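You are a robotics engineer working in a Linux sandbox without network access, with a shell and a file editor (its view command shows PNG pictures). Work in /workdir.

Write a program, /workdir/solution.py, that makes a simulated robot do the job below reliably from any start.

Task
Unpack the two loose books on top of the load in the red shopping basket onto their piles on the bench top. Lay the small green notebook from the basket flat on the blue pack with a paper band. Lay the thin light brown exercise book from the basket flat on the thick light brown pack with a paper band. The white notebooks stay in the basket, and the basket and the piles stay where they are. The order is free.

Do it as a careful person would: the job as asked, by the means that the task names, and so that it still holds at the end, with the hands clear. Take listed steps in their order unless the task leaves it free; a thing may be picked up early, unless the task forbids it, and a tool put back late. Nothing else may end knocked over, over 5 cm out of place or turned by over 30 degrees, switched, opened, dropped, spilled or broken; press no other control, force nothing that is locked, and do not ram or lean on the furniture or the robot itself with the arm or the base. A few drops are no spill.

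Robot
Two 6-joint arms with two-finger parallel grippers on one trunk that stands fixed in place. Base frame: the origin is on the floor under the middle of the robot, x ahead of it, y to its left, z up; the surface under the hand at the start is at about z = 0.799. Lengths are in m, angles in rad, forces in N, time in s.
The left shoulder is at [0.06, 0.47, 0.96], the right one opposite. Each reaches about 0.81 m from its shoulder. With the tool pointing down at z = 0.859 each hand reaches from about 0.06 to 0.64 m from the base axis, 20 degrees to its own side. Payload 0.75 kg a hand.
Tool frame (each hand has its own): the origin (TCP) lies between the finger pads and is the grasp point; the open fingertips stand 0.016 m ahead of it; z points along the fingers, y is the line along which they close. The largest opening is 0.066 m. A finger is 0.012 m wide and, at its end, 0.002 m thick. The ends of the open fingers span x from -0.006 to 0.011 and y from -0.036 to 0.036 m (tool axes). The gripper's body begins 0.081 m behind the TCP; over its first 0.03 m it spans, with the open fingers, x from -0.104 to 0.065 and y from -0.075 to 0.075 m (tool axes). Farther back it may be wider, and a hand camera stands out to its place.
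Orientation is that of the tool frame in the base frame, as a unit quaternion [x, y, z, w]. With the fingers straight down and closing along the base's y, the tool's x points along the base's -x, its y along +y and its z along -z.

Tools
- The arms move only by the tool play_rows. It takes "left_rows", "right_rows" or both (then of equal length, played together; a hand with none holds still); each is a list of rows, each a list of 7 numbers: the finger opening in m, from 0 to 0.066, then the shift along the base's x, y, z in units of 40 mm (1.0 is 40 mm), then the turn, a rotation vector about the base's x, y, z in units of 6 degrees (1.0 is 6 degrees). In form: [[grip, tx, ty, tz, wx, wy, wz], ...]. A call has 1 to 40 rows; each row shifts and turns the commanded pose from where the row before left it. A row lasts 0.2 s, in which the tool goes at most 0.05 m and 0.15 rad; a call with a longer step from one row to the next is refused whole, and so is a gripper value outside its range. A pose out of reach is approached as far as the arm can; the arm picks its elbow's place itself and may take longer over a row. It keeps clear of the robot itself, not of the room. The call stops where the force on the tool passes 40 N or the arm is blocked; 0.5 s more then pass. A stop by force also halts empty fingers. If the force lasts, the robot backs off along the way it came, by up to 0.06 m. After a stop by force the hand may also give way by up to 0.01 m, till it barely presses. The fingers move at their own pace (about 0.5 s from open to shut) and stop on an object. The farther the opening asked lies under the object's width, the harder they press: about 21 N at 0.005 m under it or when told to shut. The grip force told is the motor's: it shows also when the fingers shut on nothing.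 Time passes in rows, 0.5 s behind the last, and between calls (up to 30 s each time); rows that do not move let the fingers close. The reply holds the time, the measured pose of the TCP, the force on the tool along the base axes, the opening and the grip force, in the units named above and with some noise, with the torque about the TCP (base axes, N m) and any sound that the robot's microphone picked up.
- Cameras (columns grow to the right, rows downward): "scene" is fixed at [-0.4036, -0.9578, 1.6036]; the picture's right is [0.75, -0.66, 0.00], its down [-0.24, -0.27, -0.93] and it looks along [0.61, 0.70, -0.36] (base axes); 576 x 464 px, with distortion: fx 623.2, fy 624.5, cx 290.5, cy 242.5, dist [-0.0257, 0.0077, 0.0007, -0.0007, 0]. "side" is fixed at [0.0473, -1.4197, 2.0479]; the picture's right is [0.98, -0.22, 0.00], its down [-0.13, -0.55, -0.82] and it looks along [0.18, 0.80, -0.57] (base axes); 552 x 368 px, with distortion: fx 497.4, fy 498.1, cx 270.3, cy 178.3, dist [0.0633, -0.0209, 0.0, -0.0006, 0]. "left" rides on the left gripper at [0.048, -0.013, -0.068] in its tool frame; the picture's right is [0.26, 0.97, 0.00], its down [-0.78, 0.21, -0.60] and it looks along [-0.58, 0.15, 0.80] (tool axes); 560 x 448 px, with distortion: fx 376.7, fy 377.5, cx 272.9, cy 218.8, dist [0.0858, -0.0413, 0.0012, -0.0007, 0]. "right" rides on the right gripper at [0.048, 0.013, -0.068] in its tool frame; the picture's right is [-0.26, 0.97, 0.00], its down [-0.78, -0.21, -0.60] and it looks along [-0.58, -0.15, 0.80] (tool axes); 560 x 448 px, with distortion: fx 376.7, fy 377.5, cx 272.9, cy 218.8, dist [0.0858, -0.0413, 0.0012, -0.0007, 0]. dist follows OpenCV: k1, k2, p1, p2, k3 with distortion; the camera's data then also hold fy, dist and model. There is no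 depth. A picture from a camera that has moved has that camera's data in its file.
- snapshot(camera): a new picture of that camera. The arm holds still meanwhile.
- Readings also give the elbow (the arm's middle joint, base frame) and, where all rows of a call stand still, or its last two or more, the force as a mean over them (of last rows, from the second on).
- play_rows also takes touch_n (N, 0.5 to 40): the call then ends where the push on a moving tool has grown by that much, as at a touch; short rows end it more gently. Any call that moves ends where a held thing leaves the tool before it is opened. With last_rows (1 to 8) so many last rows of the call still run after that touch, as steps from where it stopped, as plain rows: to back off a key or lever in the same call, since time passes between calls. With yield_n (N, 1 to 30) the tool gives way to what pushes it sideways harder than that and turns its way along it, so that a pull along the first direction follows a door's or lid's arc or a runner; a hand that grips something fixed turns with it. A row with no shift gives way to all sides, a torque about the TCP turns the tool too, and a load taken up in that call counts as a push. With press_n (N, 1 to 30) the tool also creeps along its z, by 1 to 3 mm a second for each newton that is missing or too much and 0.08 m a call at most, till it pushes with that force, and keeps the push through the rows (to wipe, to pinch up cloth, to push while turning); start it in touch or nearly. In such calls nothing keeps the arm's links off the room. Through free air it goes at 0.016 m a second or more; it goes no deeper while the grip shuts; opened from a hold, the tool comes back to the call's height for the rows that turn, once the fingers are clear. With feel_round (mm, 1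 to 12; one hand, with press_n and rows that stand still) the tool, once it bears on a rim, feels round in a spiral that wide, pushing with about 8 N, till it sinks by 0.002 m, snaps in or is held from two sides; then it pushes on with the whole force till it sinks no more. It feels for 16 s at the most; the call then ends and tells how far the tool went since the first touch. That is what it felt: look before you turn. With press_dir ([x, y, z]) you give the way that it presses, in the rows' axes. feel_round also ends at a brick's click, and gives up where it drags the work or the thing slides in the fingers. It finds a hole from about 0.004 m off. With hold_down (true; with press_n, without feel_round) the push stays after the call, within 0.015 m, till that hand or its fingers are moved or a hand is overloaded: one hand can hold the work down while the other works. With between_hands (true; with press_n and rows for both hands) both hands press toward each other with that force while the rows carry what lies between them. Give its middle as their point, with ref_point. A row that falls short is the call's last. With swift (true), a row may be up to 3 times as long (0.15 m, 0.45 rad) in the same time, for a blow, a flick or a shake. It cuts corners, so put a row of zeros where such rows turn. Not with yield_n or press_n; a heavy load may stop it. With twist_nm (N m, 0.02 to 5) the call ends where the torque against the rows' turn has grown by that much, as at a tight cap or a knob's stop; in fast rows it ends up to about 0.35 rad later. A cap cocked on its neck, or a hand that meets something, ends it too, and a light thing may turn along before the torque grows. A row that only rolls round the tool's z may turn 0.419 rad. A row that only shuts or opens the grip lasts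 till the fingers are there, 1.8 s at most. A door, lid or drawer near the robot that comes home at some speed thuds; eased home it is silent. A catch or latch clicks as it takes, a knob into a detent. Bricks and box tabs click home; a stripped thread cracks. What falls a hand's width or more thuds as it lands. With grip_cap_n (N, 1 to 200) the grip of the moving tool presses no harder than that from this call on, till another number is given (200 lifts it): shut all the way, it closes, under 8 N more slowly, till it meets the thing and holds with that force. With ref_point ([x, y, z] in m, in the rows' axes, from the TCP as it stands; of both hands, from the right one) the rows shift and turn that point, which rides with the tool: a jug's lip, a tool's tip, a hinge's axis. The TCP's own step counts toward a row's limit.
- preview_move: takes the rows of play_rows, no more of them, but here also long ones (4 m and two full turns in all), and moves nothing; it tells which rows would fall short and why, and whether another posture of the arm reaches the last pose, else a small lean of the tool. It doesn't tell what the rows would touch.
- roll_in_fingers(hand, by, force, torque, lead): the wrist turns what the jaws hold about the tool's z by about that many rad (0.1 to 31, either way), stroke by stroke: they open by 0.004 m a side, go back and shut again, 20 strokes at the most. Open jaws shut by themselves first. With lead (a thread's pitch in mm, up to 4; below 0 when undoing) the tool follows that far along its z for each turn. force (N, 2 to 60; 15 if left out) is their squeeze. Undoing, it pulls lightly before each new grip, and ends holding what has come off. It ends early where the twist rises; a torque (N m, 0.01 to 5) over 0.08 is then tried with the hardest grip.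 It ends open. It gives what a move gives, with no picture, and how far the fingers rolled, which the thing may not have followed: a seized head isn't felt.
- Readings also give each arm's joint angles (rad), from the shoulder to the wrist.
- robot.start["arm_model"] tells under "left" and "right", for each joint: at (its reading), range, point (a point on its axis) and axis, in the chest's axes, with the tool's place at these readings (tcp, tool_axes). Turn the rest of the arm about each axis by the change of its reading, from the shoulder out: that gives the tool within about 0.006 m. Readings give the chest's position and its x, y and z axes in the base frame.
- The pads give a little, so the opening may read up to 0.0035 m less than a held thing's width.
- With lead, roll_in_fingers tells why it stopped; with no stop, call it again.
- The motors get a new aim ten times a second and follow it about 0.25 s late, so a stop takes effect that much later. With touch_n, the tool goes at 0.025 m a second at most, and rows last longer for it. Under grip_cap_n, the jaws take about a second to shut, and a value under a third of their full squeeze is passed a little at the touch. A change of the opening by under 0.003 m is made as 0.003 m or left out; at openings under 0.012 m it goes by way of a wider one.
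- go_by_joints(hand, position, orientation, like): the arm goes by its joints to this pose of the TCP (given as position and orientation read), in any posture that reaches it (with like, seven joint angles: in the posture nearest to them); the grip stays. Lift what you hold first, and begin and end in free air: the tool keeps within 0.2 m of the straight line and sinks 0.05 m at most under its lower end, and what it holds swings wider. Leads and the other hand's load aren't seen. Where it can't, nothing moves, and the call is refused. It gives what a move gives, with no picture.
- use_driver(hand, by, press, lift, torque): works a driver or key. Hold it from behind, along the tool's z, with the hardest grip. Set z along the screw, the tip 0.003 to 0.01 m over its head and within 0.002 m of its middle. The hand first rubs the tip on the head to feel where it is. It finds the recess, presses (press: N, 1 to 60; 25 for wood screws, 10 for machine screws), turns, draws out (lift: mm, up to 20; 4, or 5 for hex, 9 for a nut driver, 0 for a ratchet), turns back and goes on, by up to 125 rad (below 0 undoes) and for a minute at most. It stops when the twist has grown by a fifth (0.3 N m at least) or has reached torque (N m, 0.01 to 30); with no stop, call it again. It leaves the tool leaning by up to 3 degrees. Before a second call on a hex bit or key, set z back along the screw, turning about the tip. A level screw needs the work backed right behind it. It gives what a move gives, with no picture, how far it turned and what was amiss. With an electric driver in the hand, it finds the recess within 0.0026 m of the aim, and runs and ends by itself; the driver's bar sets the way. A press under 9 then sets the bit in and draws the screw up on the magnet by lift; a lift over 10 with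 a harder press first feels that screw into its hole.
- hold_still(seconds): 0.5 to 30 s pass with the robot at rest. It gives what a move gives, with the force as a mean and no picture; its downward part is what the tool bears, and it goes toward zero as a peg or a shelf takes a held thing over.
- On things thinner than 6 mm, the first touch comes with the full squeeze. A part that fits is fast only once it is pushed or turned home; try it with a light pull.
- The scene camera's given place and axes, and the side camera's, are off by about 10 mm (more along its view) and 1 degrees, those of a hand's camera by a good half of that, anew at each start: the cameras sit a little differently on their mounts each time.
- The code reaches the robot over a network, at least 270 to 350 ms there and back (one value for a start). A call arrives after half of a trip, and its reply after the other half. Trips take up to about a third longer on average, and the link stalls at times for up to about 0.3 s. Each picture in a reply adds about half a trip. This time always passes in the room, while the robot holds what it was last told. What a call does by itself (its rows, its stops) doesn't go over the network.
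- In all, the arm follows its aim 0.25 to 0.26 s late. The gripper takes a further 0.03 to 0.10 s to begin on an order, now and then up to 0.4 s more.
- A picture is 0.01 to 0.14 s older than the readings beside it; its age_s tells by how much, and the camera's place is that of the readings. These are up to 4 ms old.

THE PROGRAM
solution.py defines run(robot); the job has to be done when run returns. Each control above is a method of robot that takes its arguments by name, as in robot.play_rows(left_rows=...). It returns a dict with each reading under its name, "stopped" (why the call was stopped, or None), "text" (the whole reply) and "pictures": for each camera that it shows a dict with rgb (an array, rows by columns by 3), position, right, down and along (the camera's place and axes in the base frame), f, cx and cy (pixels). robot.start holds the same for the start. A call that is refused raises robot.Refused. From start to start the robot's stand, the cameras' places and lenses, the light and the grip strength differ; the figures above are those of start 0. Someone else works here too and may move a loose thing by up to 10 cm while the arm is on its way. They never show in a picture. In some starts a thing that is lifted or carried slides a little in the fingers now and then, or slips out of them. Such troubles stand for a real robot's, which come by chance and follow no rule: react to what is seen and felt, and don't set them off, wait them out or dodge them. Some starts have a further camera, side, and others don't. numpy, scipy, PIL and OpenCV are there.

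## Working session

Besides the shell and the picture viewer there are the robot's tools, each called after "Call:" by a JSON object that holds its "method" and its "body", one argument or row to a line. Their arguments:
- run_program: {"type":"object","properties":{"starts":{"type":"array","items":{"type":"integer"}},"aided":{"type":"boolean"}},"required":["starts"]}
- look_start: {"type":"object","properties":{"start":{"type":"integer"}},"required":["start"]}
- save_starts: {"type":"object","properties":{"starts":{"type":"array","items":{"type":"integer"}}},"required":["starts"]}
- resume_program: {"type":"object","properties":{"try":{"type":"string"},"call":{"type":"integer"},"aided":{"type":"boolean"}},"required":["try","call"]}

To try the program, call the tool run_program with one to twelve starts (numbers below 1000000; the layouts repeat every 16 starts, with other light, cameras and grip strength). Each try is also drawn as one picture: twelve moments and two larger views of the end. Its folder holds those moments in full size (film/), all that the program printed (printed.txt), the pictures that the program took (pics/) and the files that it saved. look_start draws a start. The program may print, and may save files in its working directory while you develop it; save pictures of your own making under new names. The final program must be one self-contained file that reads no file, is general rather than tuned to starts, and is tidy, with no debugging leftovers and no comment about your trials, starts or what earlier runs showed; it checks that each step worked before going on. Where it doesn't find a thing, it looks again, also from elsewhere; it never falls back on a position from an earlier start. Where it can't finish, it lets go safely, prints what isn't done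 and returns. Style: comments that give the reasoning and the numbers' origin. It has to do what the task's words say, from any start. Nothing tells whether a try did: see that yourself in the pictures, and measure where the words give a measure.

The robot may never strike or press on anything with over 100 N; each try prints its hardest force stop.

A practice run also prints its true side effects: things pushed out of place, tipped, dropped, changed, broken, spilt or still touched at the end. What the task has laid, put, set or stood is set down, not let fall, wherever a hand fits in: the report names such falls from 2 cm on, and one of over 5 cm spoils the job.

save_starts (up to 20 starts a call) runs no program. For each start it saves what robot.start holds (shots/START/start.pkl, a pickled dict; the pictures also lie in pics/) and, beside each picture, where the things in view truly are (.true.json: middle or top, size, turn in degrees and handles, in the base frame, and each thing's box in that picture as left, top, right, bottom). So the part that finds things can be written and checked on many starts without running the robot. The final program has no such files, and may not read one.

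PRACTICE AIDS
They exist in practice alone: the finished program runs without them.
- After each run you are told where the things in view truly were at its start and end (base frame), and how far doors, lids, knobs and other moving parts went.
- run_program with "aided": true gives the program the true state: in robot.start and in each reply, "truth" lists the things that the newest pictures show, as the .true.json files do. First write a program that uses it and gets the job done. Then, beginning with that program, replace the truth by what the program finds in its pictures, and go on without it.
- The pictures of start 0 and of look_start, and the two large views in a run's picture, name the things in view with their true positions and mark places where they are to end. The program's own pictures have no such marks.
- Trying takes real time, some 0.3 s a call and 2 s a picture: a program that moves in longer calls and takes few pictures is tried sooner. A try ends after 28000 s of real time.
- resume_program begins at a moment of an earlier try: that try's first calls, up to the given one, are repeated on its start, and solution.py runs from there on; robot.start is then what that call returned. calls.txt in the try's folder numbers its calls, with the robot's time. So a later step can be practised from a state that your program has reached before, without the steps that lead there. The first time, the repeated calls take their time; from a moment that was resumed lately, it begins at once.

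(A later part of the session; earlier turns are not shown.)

Call:
{"method": "run_program", "body": {
  "starts": [401,412,413,414,415,416,417,418,419,420,421,422]
}}

```text
start 401: the program ran to its end; ended at 207 s after 120 calls; force stops 0; side effects: none; picture: runs/043_start401/film.png
truly, at the start (base frame, m): small plain notebook middle [0.498, -0.019, 1.192], turned -93.0 degrees; small notebook pack of six middle [0.462, -0.328, 0.926], turned -3.0 degrees; exercise book middle [0.534, -0.012, 1.184], turned -93.0 degrees; exercise book pack of six middle [0.496, 0.301, 0.901], turned -93.0 degrees; notebook pack of five middle [0.482, -0.329, 0.888], turned -93.0 degrees; notebook pack of five middle [0.482, -0.329, 0.853], turned -93.0 degrees; bench basket rear handle middle [0.589, -0.201, 1.163], turned to -0.0 degrees (shut 0.0, open 92.0); notebook pack of four middle [0.517, 0.32, 0.861], turned -3.0 degrees; bench basket pull handle middle [0.614, 0.262, 1.026], turned to -0.0 degrees (shut 0.0, open 140.0); notebook pack of five middle [0.482, -0.329, 0.818], turned -93.0 degrees; notebook pack of four middle [0.52, 0.37, 0.821], turned -3.0 degrees; bench basket front handle middle [0.609, 0.161, 1.163], turned to -0.0 degrees (shut 0.0, open 92.0)
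truly, at the end (base frame, m): small plain notebook middle [0.462, -0.338, 0.951], turned -3.0 degrees; small notebook pack of six middle [0.462, -0.328, 0.926], turned -3.0 degrees; exercise book middle [0.499, 0.301, 0.924], turned 176.0 degrees; exercise book pack of six middle [0.496, 0.301, 0.901], turned -93.0 degrees; bench basket rear handle middle [0.589, -0.201, 1.163], turned to -0.0 degrees (shut 0.0, open 92.0); notebook pack of five middle [0.482, -0.329, 0.888], turned -93.0 degrees; bench basket pull handle middle [0.614, 0.262, 1.026], turned to -0.0 degrees (shut 0.0, open 140.0); bench basket front handle middle [0.609, 0.161, 1.163], turned to -0.0 degrees (shut 0.0, open 92.0); notebook pack of five middle [0.482, -0.329, 0.853], turned -93.0 degrees
truly, parts that move: bench basket rear handle turns from 0 (shut) to 92 (open) degrees: -0 at the start, -0 to -0 on the way, -0 at the end; bench basket pull handle turns from 0 (shut) to 140 (open) degrees: -0 at the start, -0 to -0 on the way, -0 at the end; bench basket front handle turns from 0 (shut) to 92 (open) degrees: -0 at the start, -0 to -0 on the way, -0 at the end; bench basket rear left wheel turns from 0 (shut) to 360 (open) degrees: -0 at the start, -0 to -0 on the way, 0 at the end; white grid notebook cover turns from 0 (shut) to 180 (open) degrees: -0 at the start, -0 to -0 on the way, -0 at the end; white ruled notebook cover turns from 0 (shut) to 180 (open) degrees: -0 at the start, -0 to -0 on the way, -0 at the end; bench basket rear right wheel turns from 0 (shut) to 360 (open) degrees: 0 at the start, 0 to 0 on the way, 0 at the end; bench basket front left wheel turns from 0 (shut) to 360 (open) degrees: 0 at the start, 0 to 0 on the way, 0 at the end
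The green notebook lies on the blue pack, 6 mm off its middle.
The exercise book lies on the brown pack, 3 mm off its middle.

start 412: the program ran to its end; ended at 212 s after 125 calls; force stops 0; side effects: none; picture: runs/043_start412/film.png
truly, at the start (base frame, m): small plain notebook middle [0.537, 0.013, 1.185], turned -87.0 degrees; small notebook pack of six middle [0.532, -0.302, 0.92], turned 3.0 degrees; exercise book middle [0.566, 0.01, 1.177], turned -87.0 degrees; exercise book pack of six middle [0.495, 0.327, 0.895], turned -87.0 degrees; bench basket pull handle middle [0.617, 0.301, 1.02], turned to -0.0 degrees (shut 0.0, open 140.0); notebook pack of four middle [0.514, 0.348, 0.855], turned 3.0 degrees; notebook pack of four middle [0.511, 0.398, 0.815], turned 3.0 degrees; notebook pack of five middle [0.552, -0.301, 0.882], turned -87.0 degrees; bench basket front handle middle [0.623, 0.2, 1.157], turned to -0.0 degrees (shut 0.0, open 92.0); notebook pack of five middle [0.552, -0.301, 0.847], turned -87.0 degrees
truly, at the end (base frame, m): small plain notebook middle [0.531, -0.312, 0.945], turned 4.0 degrees; small notebook pack of six middle [0.532, -0.302, 0.92], turned 3.0 degrees; exercise book middle [0.502, 0.332, 0.917], turned -176.0 degrees; exercise book pack of six middle [0.495, 0.327, 0.895], turned -87.0 degrees; bench basket pull handle middle [0.617, 0.301, 1.02], turned to -0.0 degrees (shut 0.0, open 140.0); bench basket front handle middle [0.623, 0.2, 1.157], turned to -0.0 degrees (shut 0.0, open 92.0); notebook pack of four middle [0.514, 0.348, 0.855], turned 3.0 degrees
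truly, parts that move: bench basket pull handle turns from 0 (shut) to 140 (open) degrees: -0 at the start, -0 to -0 on the way, -0 at the end; bench basket front handle turns from 0 (shut) to 92 (open) degrees: -0 at the start, -0 to -0 on the way, -0 at the end; bench basket rear handle turns from 0 (shut) to 92 (open) degrees: -0 at the start, -0 to -0 on the way, -0 at the end; bench basket rear left wheel turns from 0 (shut) to 360 (open) degrees: -0 at the start, -0 to -0 on the way, -0 at the end; white grid notebook cover turns from 0 (shut) to 180 (open) degrees: -0 at the start, -0 to -0 on the way, -0 at the end; bench basket rear right wheel turns from 0 (shut) to 360 (open) degrees: -0 at the start, -0 to -0 on the way, -0 at the end; bench basket front left wheel turns from 0 (shut) to 360 (open) degrees: -0 at the start, -0 to -0 on the way, -0 at the end; bench basket front right wheel turns from 0 (shut) to 360 (open) degrees: -0 at the start, -0 to -0 on the way, -0 at the end
The green notebook lies on the blue pack, 8 mm off its middle.
The exercise book lies on the brown pack, 4 mm off its middle.

start 413: the program ran to its end; ended at 208 s after 120 calls; force stops 0; side effects: none; picture: runs/043_start413/film.png
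truly, at the start (base frame, m): small plain notebook middle [0.532, 0.014, 1.188], turned -95.0 degrees; small notebook pack of six middle [0.47, -0.292, 0.922], turned -5.0 degrees; exercise book middle [0.552, 0.012, 1.18], turned -95.0 degrees; exercise book pack of six middle [0.531, 0.335, 0.897], turned -95.0 degrees; notebook pack of five middle [0.49, -0.294, 0.885], turned -95.0 degrees; notebook pack of five middle [0.49, -0.294, 0.85], turned -95.0 degrees; notebook pack of four middle [0.552, 0.353, 0.857], turned -5.0 degrees; bench basket pull handle middle [0.647, 0.291, 1.023], turned to -0.0 degrees (shut 0.0, open 140.0); bench basket rear handle middle [0.603, -0.17, 1.159], turned to -0.0 degrees (shut 0.0, open 92.0); notebook pack of five middle [0.49, -0.294, 0.815], turned -95.0 degrees; notebook pack of four middle [0.557, 0.403, 0.817], turned -5.0 degrees; bench basket front handle middle [0.637, 0.191, 1.159], turned to -0.0 degrees (shut 0.0, open 92.0)
truly, at the end (base frame, m): small plain notebook middle [0.47, -0.302, 0.947], turned -6.0 degrees; small notebook pack of six middle [0.47, -0.292, 0.922], turned -5.0 degrees; exercise book middle [0.535, 0.337, 0.92], turned 175.0 degrees; exercise book pack of six middle [0.531, 0.335, 0.897], turned -95.0 degrees; bench basket pull handle middle [0.647, 0.291, 1.023], turned to -0.0 degrees (shut 0.0, open 140.0); bench basket front handle middle [0.637, 0.191, 1.159], turned to -0.0 degrees (shut 0.0, open 92.0); bench basket rear handle middle [0.603, -0.17, 1.159], turned to -0.0 degrees (shut 0.0, open 92.0); notebook pack of five middle [0.49, -0.294, 0.885], turned -95.0 degrees
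truly, parts that move: bench basket pull handle turns from 0 (shut) to 140 (open) degrees: -0 at the start, -0 to -0 on the way, -0 at the end; bench basket rear handle turns from 0 (shut) to 92 (open) degrees: -0 at the start, -0 to -0 on the way, -0 at the end; bench basket front handle turns from 0 (shut) to 92 (open) degrees: -0 at the start, -0 to -0 on the way, -0 at the end; bench basket rear left wheel turns from 0 (shut) to 360 (open) degrees: -0 at the start, -0 to -0 on the way, -0 at the end; white grid notebook cover turns from 0 (shut) to 180 (open) degrees: -0 at the start, -0 to -0 on the way, -0 at the end; bench basket rear right wheel turns from 0 (shut) to 360 (open) degrees: -0 at the start, -0 to -0 on the way, -0 at the end; white ruled notebook cover turns from 0 (shut) to 180 (open) degrees: -0 at the start, -0 to -0 on the way, -0 at the end; bench basket front left wheel turns from 0 (shut) to 360 (open) degrees: -0 at the start, -0 to -0 on the way, -0 at the end
The green notebook lies on the blue pack, 9 mm off its middle.
The exercise book lies on the brown pack, 4 mm off its middle.

start 414: the program ran to its end; ended at 216 s after 123 calls; force stops 0; side effects: none; picture: runs/043_start414/film.png
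truly, at the start (base frame, m): small plain notebook middle [0.509, -0.011, 1.193], turned -95.0 degrees; small notebook pack of six middle [0.455, -0.327, 0.927], turned -5.0 degrees; exercise book middle [0.535, -0.023, 1.185], turned -95.0 degrees; exercise book pack of six middle [0.512, 0.3, 0.902], turned -95.0 degrees; notebook pack of five middle [0.475, -0.329, 0.89], turned -95.0 degrees; notebook pack of five middle [0.475, -0.329, 0.855], turned -95.0 degrees; bench basket rear handle middle [0.587, -0.205, 1.164], turned to -0.0 degrees (shut 0.0, open 92.0); notebook pack of five middle [0.475, -0.329, 0.82], turned -95.0 degrees; notebook pack of four middle [0.534, 0.318, 0.862], turned -5.0 degrees; bench basket pull handle middle [0.629, 0.257, 1.028], turned to -0.0 degrees (shut 0.0, open 140.0); notebook pack of four middle [0.538, 0.368, 0.822], turned -5.0 degrees; bench basket front handle middle [0.62, 0.156, 1.164], turned to -0.0 degrees (shut 0.0, open 92.0); bench basket rear left wheel middle [0.44, -0.188, 0.833], turned to -0.0 degrees (shut 0.0, open 360.0)
truly, at the end (base frame, m): small plain notebook middle [0.458, -0.336, 0.952], turned -5.0 degrees; small notebook pack of six middle [0.455, -0.327, 0.927], turned -5.0 degrees; exercise book middle [0.52, 0.3, 0.925], turned 176.0 degrees; exercise book pack of six middle [0.512, 0.3, 0.902], turned -95.0 degrees; bench basket rear handle middle [0.587, -0.205, 1.164], turned to -0.0 degrees (shut 0.0, open 92.0); notebook pack of five middle [0.475, -0.329, 0.89], turned -95.0 degrees; bench basket pull handle middle [0.629, 0.257, 1.028], turned to -0.0 degrees (shut 0.0, open 140.0); bench basket front handle middle [0.62, 0.156, 1.164], turned to -0.0 degrees (shut 0.0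, open 92.0)
truly, parts that move: bench basket rear handle turns from 0 (shut) to 92 (open) degrees: -0 at the start, -0 to -0 on the way, -0 at the end; bench basket pull handle turns from 0 (shut) to 140 (open) degrees: -0 at the start, -0 to -0 on the way, -0 at the end; bench basket front handle turns from 0 (shut) to 92 (open) degrees: -0 at the start, -0 to -0 on the way, -0 at the end; bench basket rear left wheel turns from 0 (shut) to 360 (open) degrees: -0 at the start, -0 to -0 on the way, 0 at the end; white grid notebook cover turns from 0 (shut) to 180 (open) degrees: -0 at the start, -0 to -0 on the way, -0 at the end; white ruled notebook cover turns from 0 (shut) to 180 (open) degrees: -0 at the start, -0 to -0 on the way, -0 at the end; white grid notebook cover turns from 0 (shut) to 180 (open) degrees: -0 at the start, -0 to -0 on the way, -0 at the end; white grid notebook cover turns from 0 (shut) to 180 (open) degrees: -0 at the start, -0 to -0 on the way, -0 at the end
The green notebook lies on the blue pack, 7 mm off its middle.
The exercise book lies on the brown pack, 5 mm off its middle.

start 415: the program ran to its end; ended at 204 s after 122 calls; force stops 0; side effects: none; picture: runs/043_start415/film.png
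truly, at the start (base frame, m): small plain notebook middle [0.494, 0.003, 1.182], turned -92.0 degrees; small notebook pack of six middle [0.449, -0.306, 0.917], turned -2.0 degrees; exercise book middle [0.514, 0.002, 1.175], turned -92.0 degrees; exercise book pack of six middle [0.476, 0.324, 0.892], turned -92.0 degrees; notebook pack of five middle [0.469, -0.307, 0.879], turned -92.0 degrees; bench basket pull handle middle [0.594, 0.286, 1.017], turned to -0.0 degrees (shut 0.0, open 140.0); notebook pack of four middle [0.497, 0.343, 0.852], turned -2.0 degrees; notebook pack of five middle [0.469, -0.307, 0.844], turned -92.0 degrees; bench basket rear handle middle [0.574, -0.177, 1.154], turned to -0.0 degrees (shut 0.0, open 92.0); notebook pack of four middle [0.499, 0.393, 0.812], turned -2.0 degrees; bench basket front handle middle [0.59, 0.185, 1.154], turned to -0.0 degrees (shut 0.0, open 92.0); notebook pack of five middle [0.469, -0.307, 0.809], turned -92.0 degrees
truly, at the end (base frame, m): small plain notebook middle [0.447, -0.313, 0.942], turned -3.0 degrees; small notebook pack of six middle [0.449, -0.306, 0.917], turned -2.0 degrees; exercise book middle [0.479, 0.328, 0.914], turned 178.0 degrees; exercise book pack of six middle [0.476, 0.324, 0.892], turned -92.0 degrees; bench basket rear handle middle [0.574, -0.177, 1.154], turned to -0.0 degrees (shut 0.0, open 92.0); bench basket pull handle middle [0.594, 0.286, 1.017], turned to -0.0 degrees (shut 0.0, open 140.0); bench basket front handle middle [0.59, 0.185, 1.154], turned to -0.0 degrees (shut 0.0, open 92.0); notebook pack of five middle [0.469, -0.306, 0.879], turned -92.0 degrees
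truly, parts that move: bench basket pull handle turns from 0 (shut) to 140 (open) degrees: -0 at the start, -0 to -0 on the way, -0 at the end; bench basket rear handle turns from 0 (shut) to 92 (open) degrees: -0 at the start, -0 to -0 on the way, -0 at the end; bench basket front handle turns from 0 (shut) to 92 (open) degrees: -0 at the start, -0 to -0 on the way, -0 at the end; bench basket rear left wheel turns from 0 (shut) to 360 (open) degrees: -0 at the start, -0.1 to -0 on the way, -0.1 at the end; white grid notebook cover turns from 0 (shut) to 180 (open) degrees: -0 at the start, -0 to -0 on the way, -0 at the end; bench basket rear right wheel turns from 0 (shut) to 360 (open) degrees: -0 at the start, -0.1 to -0 on the way, -0.1 at the end; white ruled notebook cover turns from 0 (shut) to 180 (open) degrees: -0 at the start, -0 to -0 on the way, -0 at the end; bench basket front left wheel turns from 0 (shut) to 360 (open) degrees: -0.1 at the start, -0.1 to -0.1 on the way, -0.1 at the end
The green notebook lies on the blue pack, 9 mm off its middle.
The exercise book lies on the brown pack, 2 mm off its middle.

start 416: the program ran to its end; ended at 206 s after 123 calls; force stops 0; side effects: none; picture: runs/043_start416/film.png
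truly, at the start (base frame, m): small plain notebook middle [0.442, -0.024, 1.189], turned -90.0 degrees; small notebook pack of six middle [0.411, -0.334, 0.924], turned 0.0 degrees; exercise book middle [0.462, -0.023, 1.182], turned -90.0 degrees; exercise book pack of six middle [0.41, 0.296, 0.899], turned -90.0 degrees; notebook pack of five middle [0.431, -0.334, 0.887], turned -90.0 degrees; bench basket pull handle middle [0.53, 0.264, 1.025], turned to -0.0 degrees (shut 0.0, open 140.0); bench basket rear handle middle [0.531, -0.199, 1.161], turned to -0.0 degrees (shut 0.0, open 92.0); notebook pack of five middle [0.431, -0.334, 0.852], turned -90.0 degrees; notebook pack of four middle [0.43, 0.316, 0.859], turned 0.0 degrees; notebook pack of four middle [0.43, 0.366, 0.819], turned 0.0 degrees; bench basket front handle middle [0.53, 0.163, 1.161], turned to -0.0 degrees (shut 0.0, open 92.0); notebook pack of five middle [0.431, -0.334, 0.817], turned -90.0 degrees; bench basket rear left wheel middle [0.383, -0.197, 0.83], turned to -0.0 degrees (shut 0.0, open 360.0)
truly, at the end (base frame, m): small plain notebook middle [0.412, -0.343, 0.949], turned 0.0 degrees; small notebook pack of six middle [0.411, -0.333, 0.924], turned 0.0 degrees; exercise book middle [0.417, 0.294, 0.922], turned -179.0 degrees; exercise book pack of six middle [0.41, 0.296, 0.899], turned -90.0 degrees; bench basket rear handle middle [0.531, -0.199, 1.161], turned to -0.0 degrees (shut 0.0, open 92.0); bench basket pull handle middle [0.53, 0.264, 1.025], turned to -0.0 degrees (shut 0.0, open 140.0); bench basket front handle middle [0.53, 0.163, 1.161], turned to -0.0 degrees (shut 0.0, open 92.0); notebook pack of five middle [0.431, -0.333, 0.887], turned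 -90.0 degrees; notebook pack of five middle [0.431, -0.333, 0.852], turned -90.0 degrees; notebook pack of four middle [0.43, 0.316, 0.859], turned 0.0 degrees
truly, parts that move: bench basket pull handle turns from 0 (shut) to 140 (open) degrees: -0 at the start, -0 to -0 on the way, -0 at the end; bench basket rear handle turns from 0 (shut) to 92 (open) degrees: -0 at the start, -0 to -0 on the way, -0 at the end; bench basket front handle turns from 0 (shut) to 92 (open) degrees: -0 at the start, -0 to -0 on the way, -0 at the end; bench basket rear left wheel turns from 0 (shut) to 360 (open) degrees: -0 at the start, -0 to -0 on the way, 0 at the end; white grid notebook cover turns from 0 (shut) to 180 (open) degrees: -0 at the start, -0 to -0 on the way, -0 at the end; bench basket rear right wheel turns from 0 (shut) to 360 (open) degrees: 0 at the start, 0 to 0 on the way, 0 at the end; bench basket front left wheel turns from 0 (shut) to 360 (open) degrees: 0 at the start, 0 to 0 on the way, 0 at the end; bench basket front right wheel turns from 0 (shut) to 360 (open) degrees: 0 at the start, 0 to 0 on the way, 0 at the end
The green notebook lies on the blue pack, 11 mm off its middle.
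The exercise book lies on the brown pack, 6 mm off its middle.

start 417: the program ran to its end; ended at 215 s after 127 calls; force stops 0; side effects: none; picture: runs/043_start417/film.png
truly, at the start (base frame, m): small plain notebook middle [0.498, -0.019, 1.192], turned -93.0 degrees; small notebook pack of six middle [0.462, -0.328, 0.926], turned -3.0 degrees; exercise book middle [0.534, -0.012, 1.184], turned -93.0 degrees; exercise book pack of six middle [0.496, 0.301, 0.901], turned -93.0 degrees; notebook pack of five middle [0.482, -0.329, 0.888], turned -93.0 degrees; notebook pack of five middle [0.482, -0.329, 0.853], turned -93.0 degrees; bench basket rear handle middle [0.589, -0.201, 1.163], turned to -0.0 degrees (shut 0.0, open 92.0); notebook pack of four middle [0.517, 0.32, 0.861], turned -3.0 degrees; bench basket pull handle middle [0.614, 0.262, 1.026], turned to -0.0 degrees (shut 0.0, open 140.0); notebook pack of five middle [0.482, -0.329, 0.818], turned -93.0 degrees; notebook pack of four middle [0.52, 0.37, 0.821], turned -3.0 degrees; bench basket front handle middle [0.609, 0.161, 1.163], turned to -0.0 degrees (shut 0.0, open 92.0)
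truly, at the end (base frame, m): small plain notebook middle [0.465, -0.336, 0.951], turned -3.0 degrees; small notebook pack of six middle [0.462, -0.328, 0.926], turned -3.0 degrees; exercise book middle [0.501, 0.303, 0.924], turned 176.0 degrees; exercise book pack of six middle [0.496, 0.301, 0.901], turned -93.0 degrees; bench basket rear handle middle [0.589, -0.201, 1.163], turned to -0.0 degrees (shut 0.0, open 92.0); notebook pack of five middle [0.482, -0.329, 0.888], turned -93.0 degrees; bench basket pull handle middle [0.614, 0.262, 1.026], turned to -0.0 degrees (shut 0.0, open 140.0); bench basket front handle middle [0.609, 0.161, 1.163], turned to -0.0 degrees (shut 0.0, open 92.0); notebook pack of five middle [0.482, -0.329, 0.853], turned -93.0 degrees
truly, parts that move: bench basket rear handle turns from 0 (shut) to 92 (open) degrees: -0 at the start, -0 to -0 on the way, -0 at the end; bench basket pull handle turns from 0 (shut) to 140 (open) degrees: -0 at the start, -0 to -0 on the way, -0 at the end; bench basket front handle turns from 0 (shut) to 92 (open) degrees: -0 at the start, -0 to -0 on the way, -0 at the end; bench basket rear left wheel turns from 0 (shut) to 360 (open) degrees: -0 at the start, -0 to -0 on the way, -0 at the end; white grid notebook cover turns from 0 (shut) to 180 (open) degrees: -0 at the start, -0 to -0 on the way, -0 at the end; white ruled notebook cover turns from 0 (shut) to 180 (open) degrees: -0 at the start, -0 to -0 on the way, -0 at the end; bench basket rear right wheel turns from 0 (shut) to 360 (open) degrees: -0 at the start, -0 to -0 on the way, -0 at the end; bench basket front left wheel turns from 0 (shut) to 360 (open) degrees: -0 at the start, -0.1 to -0 on the way, -0.1 at the end
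The green notebook lies on the blue pack, 8 mm off its middle.
The exercise book lies on the brown pack, 4 mm off its middle.

start 418: the program ran to its end; ended at 205 s after 118 calls; force stops 0; side effects: none; picture: runs/043_start418/film.png
truly, at the start (base frame, m): small plain notebook middle [0.533, 0.015, 1.185], turned -97.0 degrees; small notebook pack of six middle [0.465, -0.289, 0.92], turned -7.0 degrees; exercise book middle [0.553, 0.012, 1.178], turned -97.0 degrees; exercise book pack of six middle [0.538, 0.336, 0.895], turned -97.0 degrees; notebook pack of five middle [0.485, -0.292, 0.883], turned -97.0 degrees; notebook pack of five middle [0.485, -0.292, 0.848], turned -97.0 degrees; notebook pack of four middle [0.561, 0.354, 0.855], turned -7.0 degrees; bench basket pull handle middle [0.654, 0.29, 1.021], turned to -0.0 degrees (shut 0.0, open 140.0); bench basket rear handle middle [0.6, -0.17, 1.157], turned to -0.0 degrees (shut 0.0, open 92.0); notebook pack of five middle [0.485, -0.292, 0.813], turned -97.0 degrees; notebook pack of four middle [0.567, 0.403, 0.815], turned -7.0 degrees; bench basket front handle middle [0.642, 0.189, 1.157], turned to -0.0 degrees (shut 0.0, open 92.0)
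truly, at the end (base frame, m): small plain notebook middle [0.463, -0.299, 0.945], turned -6.0 degrees; small notebook pack of six middle [0.465, -0.289, 0.92], turned -7.0 degrees; exercise book middle [0.542, 0.34, 0.918], turned 173.0 degrees; exercise book pack of six middle [0.539, 0.336, 0.895], turned -97.0 degrees; bench basket rear handle middle [0.6, -0.17, 1.157], turned to -0.0 degrees (shut 0.0, open 92.0); bench basket pull handle middle [0.654, 0.29, 1.021], turned to -0.0 degrees (shut 0.0, open 140.0); bench basket front handle middle [0.642, 0.189, 1.157], turned to -0.0 degrees (shut 0.0, open 92.0); notebook pack of five middle [0.485, -0.292, 0.883], turned -97.0 degrees
truly, parts that move: bench basket pull handle turns from 0 (shut) to 140 (open) degrees: -0 at the start, -0 to -0 on the way, -0 at the end; bench basket rear handle turns from 0 (shut) to 92 (open) degrees: -0 at the start, -0 to -0 on the way, -0 at the end; bench basket front handle turns from 0 (shut) to 92 (open) degrees: -0 at the start, -0 to -0 on the way, -0 at the end; bench basket rear left wheel turns from 0 (shut) to 360 (open) degrees: -0 at the start, -0 to -0 on the way, -0 at the end; white grid notebook cover turns from 0 (shut) to 180 (open) degrees: -0 at the start, -0 to -0 on the way, -0 at the end; bench basket rear right wheel turns from 0 (shut) to 360 (open) degrees: -0 at the start, -0 to -0 on the way, -0 at the end; white grid notebook cover turns from 0 (shut) to 180 (open) degrees: -0 at the start, -0 to -0 on the way, -0 at the end; white ruled notebook cover turns from 0 (shut) to 180 (open) degrees: -0 at the start, -0 to -0 on the way, -0 at the end
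The green notebook lies on the blue pack, 8 mm off its middle.
The exercise book lies on the brown pack, 2 mm off its middle.

start 419: the program ran to its end; ended at 212 s after 122 calls; force stops 0; side effects: none; picture: runs/043_start419/film.png
truly, at the start (base frame, m): small plain notebook middle [0.494, -0.008, 1.198], turned -96.0 degrees; small notebook pack of six middle [0.441, -0.319, 0.932], turned -6.0 degrees; exercise book middle [0.526, -0.006, 1.19], turned -96.0 degrees; exercise book pack of six middle [0.501, 0.308, 0.907], turned -96.0 degrees; notebook pack of five middle [0.461, -0.321, 0.895], turned -96.0 degrees; notebook pack of five middle [0.461, -0.321, 0.86], turned -96.0 degrees; bench basket rear handle middle [0.573, -0.197, 1.169], turned to -0.0 degrees (shut 0.0, open 92.0); notebook pack of four middle [0.523, 0.326, 0.867], turned -6.0 degrees; bench basket pull handle middle [0.618, 0.264, 1.033], turned to -0.0 degrees (shut 0.0, open 140.0); notebook pack of five middle [0.461, -0.321, 0.825], turned -96.0 degrees; notebook pack of four middle [0.528, 0.376, 0.827], turned -6.0 degrees; bench basket front handle middle [0.608, 0.163, 1.169], turned to -0.0 degrees (shut 0.0, open 92.0)
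truly, at the end (base frame, m): small plain notebook middle [0.439, -0.325, 0.957], turned -5.0 degrees; small notebook pack of six middle [0.441, -0.319, 0.932], turned -6.0 degrees; exercise book middle [0.503, 0.308, 0.93], turned 174.0 degrees; exercise book pack of six middle [0.501, 0.308, 0.907], turned -96.0 degrees; bench basket rear handle middle [0.573, -0.197, 1.169], turned to -0.0 degrees (shut 0.0, open 92.0); notebook pack of five middle [0.461, -0.321, 0.895], turned -96.0 degrees; bench basket pull handle middle [0.618, 0.264, 1.033], turned to -0.0 degrees (shut 0.0, open 140.0); bench basket front handle middle [0.608, 0.163, 1.169], turned to -0.0 degrees (shut 0.0, open 92.0); notebook pack of five middle [0.461, -0.321, 0.86], turned -96.0 degrees; notebook pack of four middle [0.523, 0.326, 0.867], turned -6.0 degrees
truly, parts that move: bench basket rear handle turns from 0 (shut) to 92 (open) degrees: -0 at the start, -0 to -0 on the way, -0 at the end; bench basket pull handle turns from 0 (shut) to 140 (open) degrees: -0 at the start, -0 to -0 on the way, -0 at the end; bench basket front handle turns from 0 (shut) to 92 (open) degrees: -0 at the start, -0 to -0 on the way, -0 at the end; white grid notebook cover turns from 0 (shut) to 180 (open) degrees: -0 at the start, -0 to -0 on the way, -0 at the end; white ruled notebook cover turns from 0 (shut) to 180 (open) degrees: -0 at the start, -0 to -0 on the way, -0 at the end; white grid notebook cover turns from 0 (shut) to 180 (open) degrees: -0 at the start, -0 to -0 on the way, -0 at the end; white grid notebook cover turns from 0 (shut) to 180 (open) degrees: -0 at the start, -0 to -0 on the way, -0 at the end; white ruled notebook cover turns from 0 (shut) to 180 (open) degrees: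 -0 at the start, -0 to -0 on the way, -0 at the end
The green notebook lies on the blue pack, 6 mm off its middle.
The exercise book lies on the brown pack, 0 mm off its middle.

start 420: the program ran to its end; ended at 208 s after 123 calls; force stops 0; side effects: none; picture: runs/043_start420/film.png
truly, at the start (base frame, m): small plain notebook middle [0.459, -0.027, 1.197], turned -94.0 degrees; small notebook pack of six middle [0.416, -0.34, 0.932], turned -4.0 degrees; exercise book middle [0.487, -0.034, 1.19], turned -94.0 degrees; exercise book pack of six middle [0.455, 0.289, 0.907], turned -94.0 degrees; notebook pack of five middle [0.436, -0.341, 0.894], turned -94.0 degrees; notebook pack of five middle [0.436, -0.341, 0.859], turned -94.0 degrees; bench basket rear handle middle [0.544, -0.214, 1.169], turned to -0.0 degrees (shut 0.0, open 92.0); bench basket pull handle middle [0.573, 0.249, 1.032], turned to -0.0 degrees (shut 0.0, open 140.0); notebook pack of four middle [0.476, 0.308, 0.867], turned -4.0 degrees; notebook pack of five middle [0.436, -0.341, 0.824], turned -94.0 degrees; notebook pack of four middle [0.479, 0.358, 0.827], turned -4.0 degrees; bench basket front handle middle [0.566, 0.148, 1.169], turned to -0.0 degrees (shut 0.0, open 92.0); bench basket rear left wheel middle [0.397, -0.201, 0.838], turned to -0.0 degrees (shut 0.0, open 360.0)
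truly, at the end (base frame, m): small plain notebook middle [0.417, -0.35, 0.957], turned -4.0 degrees; small notebook pack of six middle [0.416, -0.34, 0.932], turned -4.0 degrees; exercise book middle [0.454, 0.287, 0.93], turned 177.0 degrees; exercise book pack of six middle [0.458, 0.288, 0.907], turned -95.0 degrees; bench basket rear handle middle [0.544, -0.214, 1.169], turned to -0.0 degrees (shut 0.0, open 92.0); notebook pack of five middle [0.436, -0.341, 0.894], turned -94.0 degrees; bench basket pull handle middle [0.573, 0.249, 1.032], turned to -0.0 degrees (shut 0.0, open 140.0); bench basket front handle middle [0.566, 0.148, 1.169], turned to -0.0 degrees (shut 0.0, open 92.0); notebook pack of five middle [0.436, -0.341, 0.859], turned -94.0 degrees; notebook pack of four middle [0.476, 0.308, 0.867], turned -4.0 degrees
truly, parts that move: bench basket rear handle turns from 0 (shut) to 92 (open) degrees: -0 at the start, -0 to -0 on the way, -0 at the end; bench basket pull handle turns from 0 (shut) to 140 (open) degrees: -0 at the start, -0 to -0 on the way, -0 at the end; bench basket front handle turns from 0 (shut) to 92 (open) degrees: -0 at the start, -0 to -0 on the way, -0 at the end; bench basket rear left wheel turns from 0 (shut) to 360 (open) degrees: -0 at the start, -0 to -0 on the way, -0 at the end; white grid notebook cover turns from 0 (shut) to 180 (open) degrees: -0 at the start, -0 to -0 on the way, -0 at the end; bench basket rear right wheel turns from 0 (shut) to 360 (open) degrees: -0 at the start, -0 to -0 on the way, -0 at the end; white ruled notebook cover turns from 0 (shut) to 180 (open) degrees: -0 at the start, -0 to -0 on the way, -0 at the end; white grid notebook cover turns from 0 (shut) to 180 (open) degrees: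 -0 at the start, -0 to -0 on the way, -0 at the end
The green notebook lies on the blue pack, 7 mm off its middle.
The exercise book lies on the brown pack, 0 mm off its middle.

start 421: the program ran to its end; ended at 204 s after 123 calls; force stops 0; side effects: none; picture: runs/043_start421/film.png
truly, at the start (base frame, m): small plain notebook middle [0.506, -0.006, 1.188], turned -85.0 degrees; small notebook pack of six middle [0.499, -0.318, 0.922], turned 5.0 degrees; exercise book middle [0.526, -0.005, 1.18], turned -85.0 degrees; exercise book pack of six middle [0.448, 0.31, 0.897], turned -85.0 degrees; bench basket pull handle middle [0.571, 0.287, 1.023], turned to -0.0 degrees (shut 0.0, open 140.0); notebook pack of four middle [0.467, 0.332, 0.857], turned 5.0 degrees; notebook pack of five middle [0.519, -0.316, 0.885], turned -85.0 degrees; notebook pack of four middle [0.463, 0.381, 0.817], turned 5.0 degrees; bench basket front handle middle [0.579, 0.186, 1.159], turned to -0.0 degrees (shut 0.0, open 92.0); notebook pack of five middle [0.519, -0.316, 0.85], turned -85.0 degrees; bench basket rear handle middle [0.608, -0.175, 1.159], turned to -0.0 degrees (shut 0.0, open 92.0); notebook pack of five middle [0.519, -0.316, 0.815], turned -85.0 degrees
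truly, at the end (base frame, m): small plain notebook middle [0.501, -0.325, 0.947], turned 5.0 degrees; small notebook pack of six middle [0.499, -0.318, 0.922], turned 5.0 degrees; exercise book middle [0.45, 0.312, 0.92], turned -176.0 degrees; exercise book pack of six middle [0.448, 0.31, 0.897], turned -85.0 degrees; bench basket pull handle middle [0.571, 0.287, 1.023], turned to -0.0 degrees (shut 0.0, open 140.0); bench basket front handle middle [0.579, 0.186, 1.159], turned to -0.0 degrees (shut 0.0, open 92.0); bench basket rear handle middle [0.608, -0.175, 1.159], turned to -0.0 degrees (shut 0.0, open 92.0); notebook pack of four middle [0.467, 0.332, 0.857], turned 5.0 degrees; notebook pack of five middle [0.519, -0.316, 0.885], turned -85.0 degrees
truly, parts that move: bench basket pull handle turns from 0 (shut) to 140 (open) degrees: -0 at the start, -0 to -0 on the way, -0 at the end; bench basket front handle turns from 0 (shut) to 92 (open) degrees: -0 at the start, -0 to -0 on the way, -0 at the end; bench basket rear handle turns from 0 (shut) to 92 (open) degrees: -0 at the start, -0 to -0 on the way, -0 at the end; bench basket rear left wheel turns from 0 (shut) to 360 (open) degrees: -0 at the start, -0 to -0 on the way, -0 at the end; white grid notebook cover turns from 0 (shut) to 180 (open) degrees: -0 at the start, -0 to -0 on the way, -0 at the end; bench basket rear right wheel turns from 0 (shut) to 360 (open) degrees: -0 at the start, -0 to -0 on the way, -0 at the end; bench basket front left wheel turns from 0 (shut) to 360 (open) degrees: -0 at the start, -0 to -0 on the way, -0 at the end; bench basket front right wheel turns from 0 (shut) to 360 (open) degrees: -0 at the start, -0 to -0 on the way, -0 at the end
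The green notebook lies on the blue pack, 8 mm off its middle.
The exercise book lies on the brown pack, 2 mm off its middle.

start 422: the program ran to its end; ended at 210 s after 121 calls; force stops 0; side effects: none; picture: runs/043_start422/film.png
truly, at the start (base frame, m): small plain notebook middle [0.488, 0.023, 1.186], turned -93.0 degrees; small notebook pack of six middle [0.44, -0.285, 0.92], turned -3.0 degrees; exercise book middle [0.508, 0.022, 1.178], turned -93.0 degrees; exercise book pack of six middle [0.472, 0.344, 0.895], turned -93.0 degrees; bench basket pull handle middle [0.59, 0.306, 1.021], turned to -0.0 degrees (shut 0.0, open 140.0); notebook pack of five middle [0.46, -0.286, 0.883], turned -93.0 degrees; notebook pack of four middle [0.493, 0.363, 0.855], turned -3.0 degrees; bench basket front handle middle [0.585, 0.205, 1.157], turned to -0.0 degrees (shut 0.0, open 92.0); notebook pack of five middle [0.46, -0.286, 0.848], turned -93.0 degrees; notebook pack of four middle [0.495, 0.413, 0.815], turned -3.0 degrees; bench basket rear handle middle [0.567, -0.157, 1.157], turned to -0.0 degrees (shut 0.0, open 92.0); notebook pack of five middle [0.46, -0.286, 0.813], turned -93.0 degrees; bench basket front left wheel middle [0.437, 0.209, 0.826], turned to -0.0 degrees (shut 0.0, open 360.0)
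truly, at the end (base frame, m): small plain notebook middle [0.441, -0.295, 0.945], turned -3.0 degrees; small notebook pack of six middle [0.44, -0.285, 0.92], turned -3.0 degrees; exercise book middle [0.475, 0.345, 0.918], turned 177.0 degrees; exercise book pack of six middle [0.472, 0.344, 0.895], turned -93.0 degrees; bench basket pull handle middle [0.59, 0.306, 1.021], turned to -0.0 degrees (shut 0.0, open 140.0); bench basket front handle middle [0.585, 0.205, 1.157], turned to -0.0 degrees (shut 0.0, open 92.0); bench basket rear handle middle [0.567, -0.157, 1.157], turned to -0.0 degrees (shut 0.0, open 92.0); notebook pack of four middle [0.493, 0.363, 0.855], turned -3.0 degrees; notebook pack of five middle [0.46, -0.286, 0.883], turned -93.0 degrees
truly, parts that move: bench basket pull handle turns from 0 (shut) to 140 (open) degrees: -0 at the start, -0 to -0 on the way, -0 at the end; bench basket front handle turns from 0 (shut) to 92 (open) degrees: -0 at the start, -0 to -0 on the way, -0 at the end; bench basket rear handle turns from 0 (shut) to 92 (open) degrees: -0 at the start, -0 to -0 on the way, -0 at the end; bench basket front left wheel turns from 0 (shut) to 360 (open) degrees: -0 at the start, -0 to -0 on the way, -0 at the end; bench basket rear left wheel turns from 0 (shut) to 360 (open) degrees: -0 at the start, -0 to -0 on the way, -0 at the end; white grid notebook cover turns from 0 (shut) to 180 (open) degrees: -0 at the start, -0 to -0 on the way, -0 at the end; white ruled notebook cover turns from 0 (shut) to 180 (open) degrees: -0 at the start, -0 to -0 on the way, -0 at the end; bench basket rear right wheel turns from 0 (shut) to 360 (open) degrees: -0 at the start, -0 to -0 on the way, -0 at the end
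The green notebook lies on the blue pack, 7 mm off its middle.
The exercise book lies on the brown pack, 2 mm off its middle.
```

View /workdir/runs/043_start420/film.png

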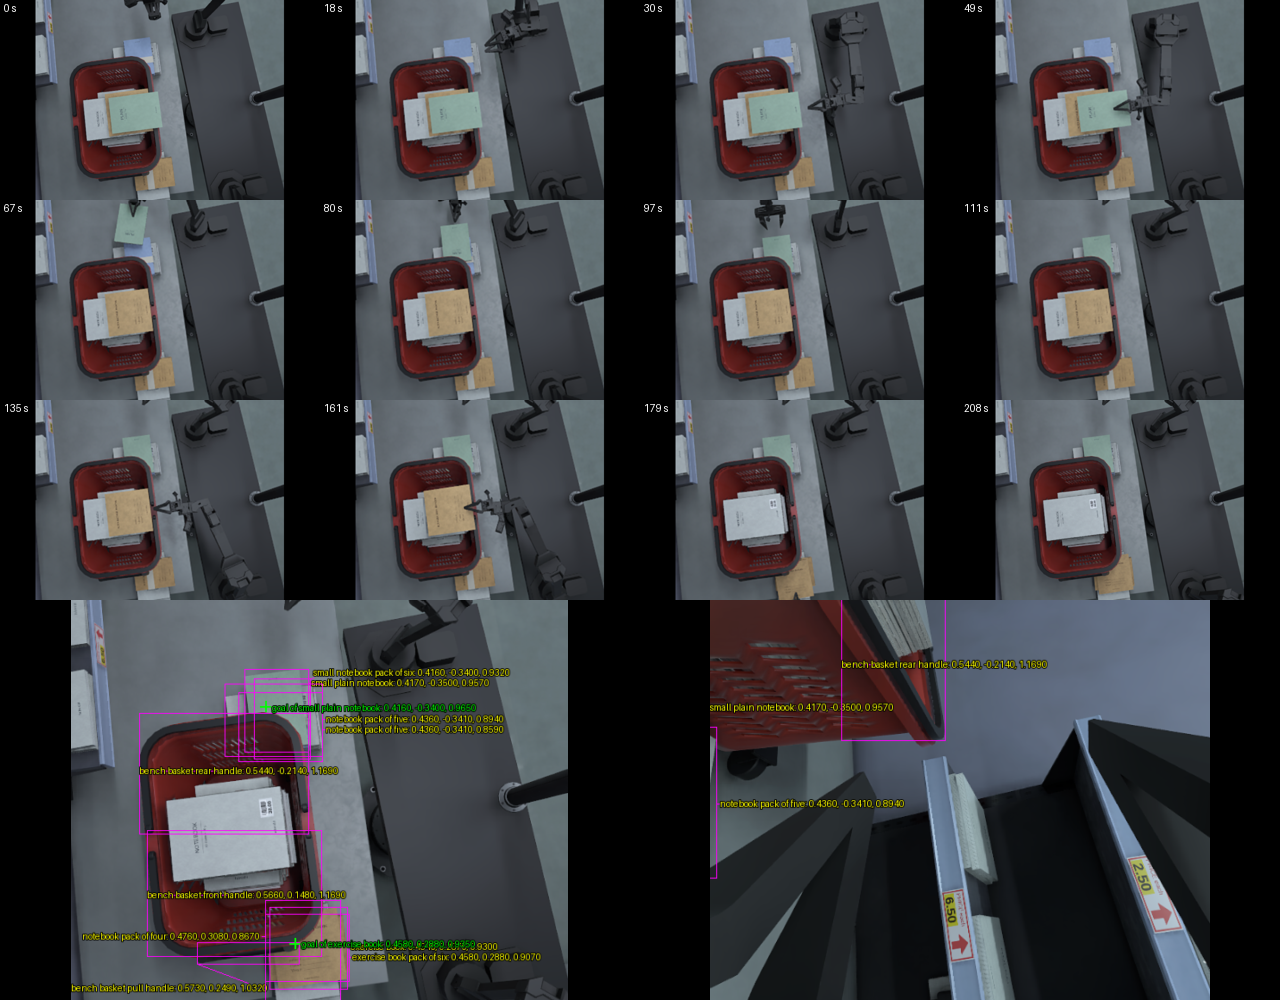

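```bash
cd /workdir && cmp solution.py runs/043_start420/solution.py && echo "solution.py is the file that was tried"
```

```text
solution.py is the file that was tried
```

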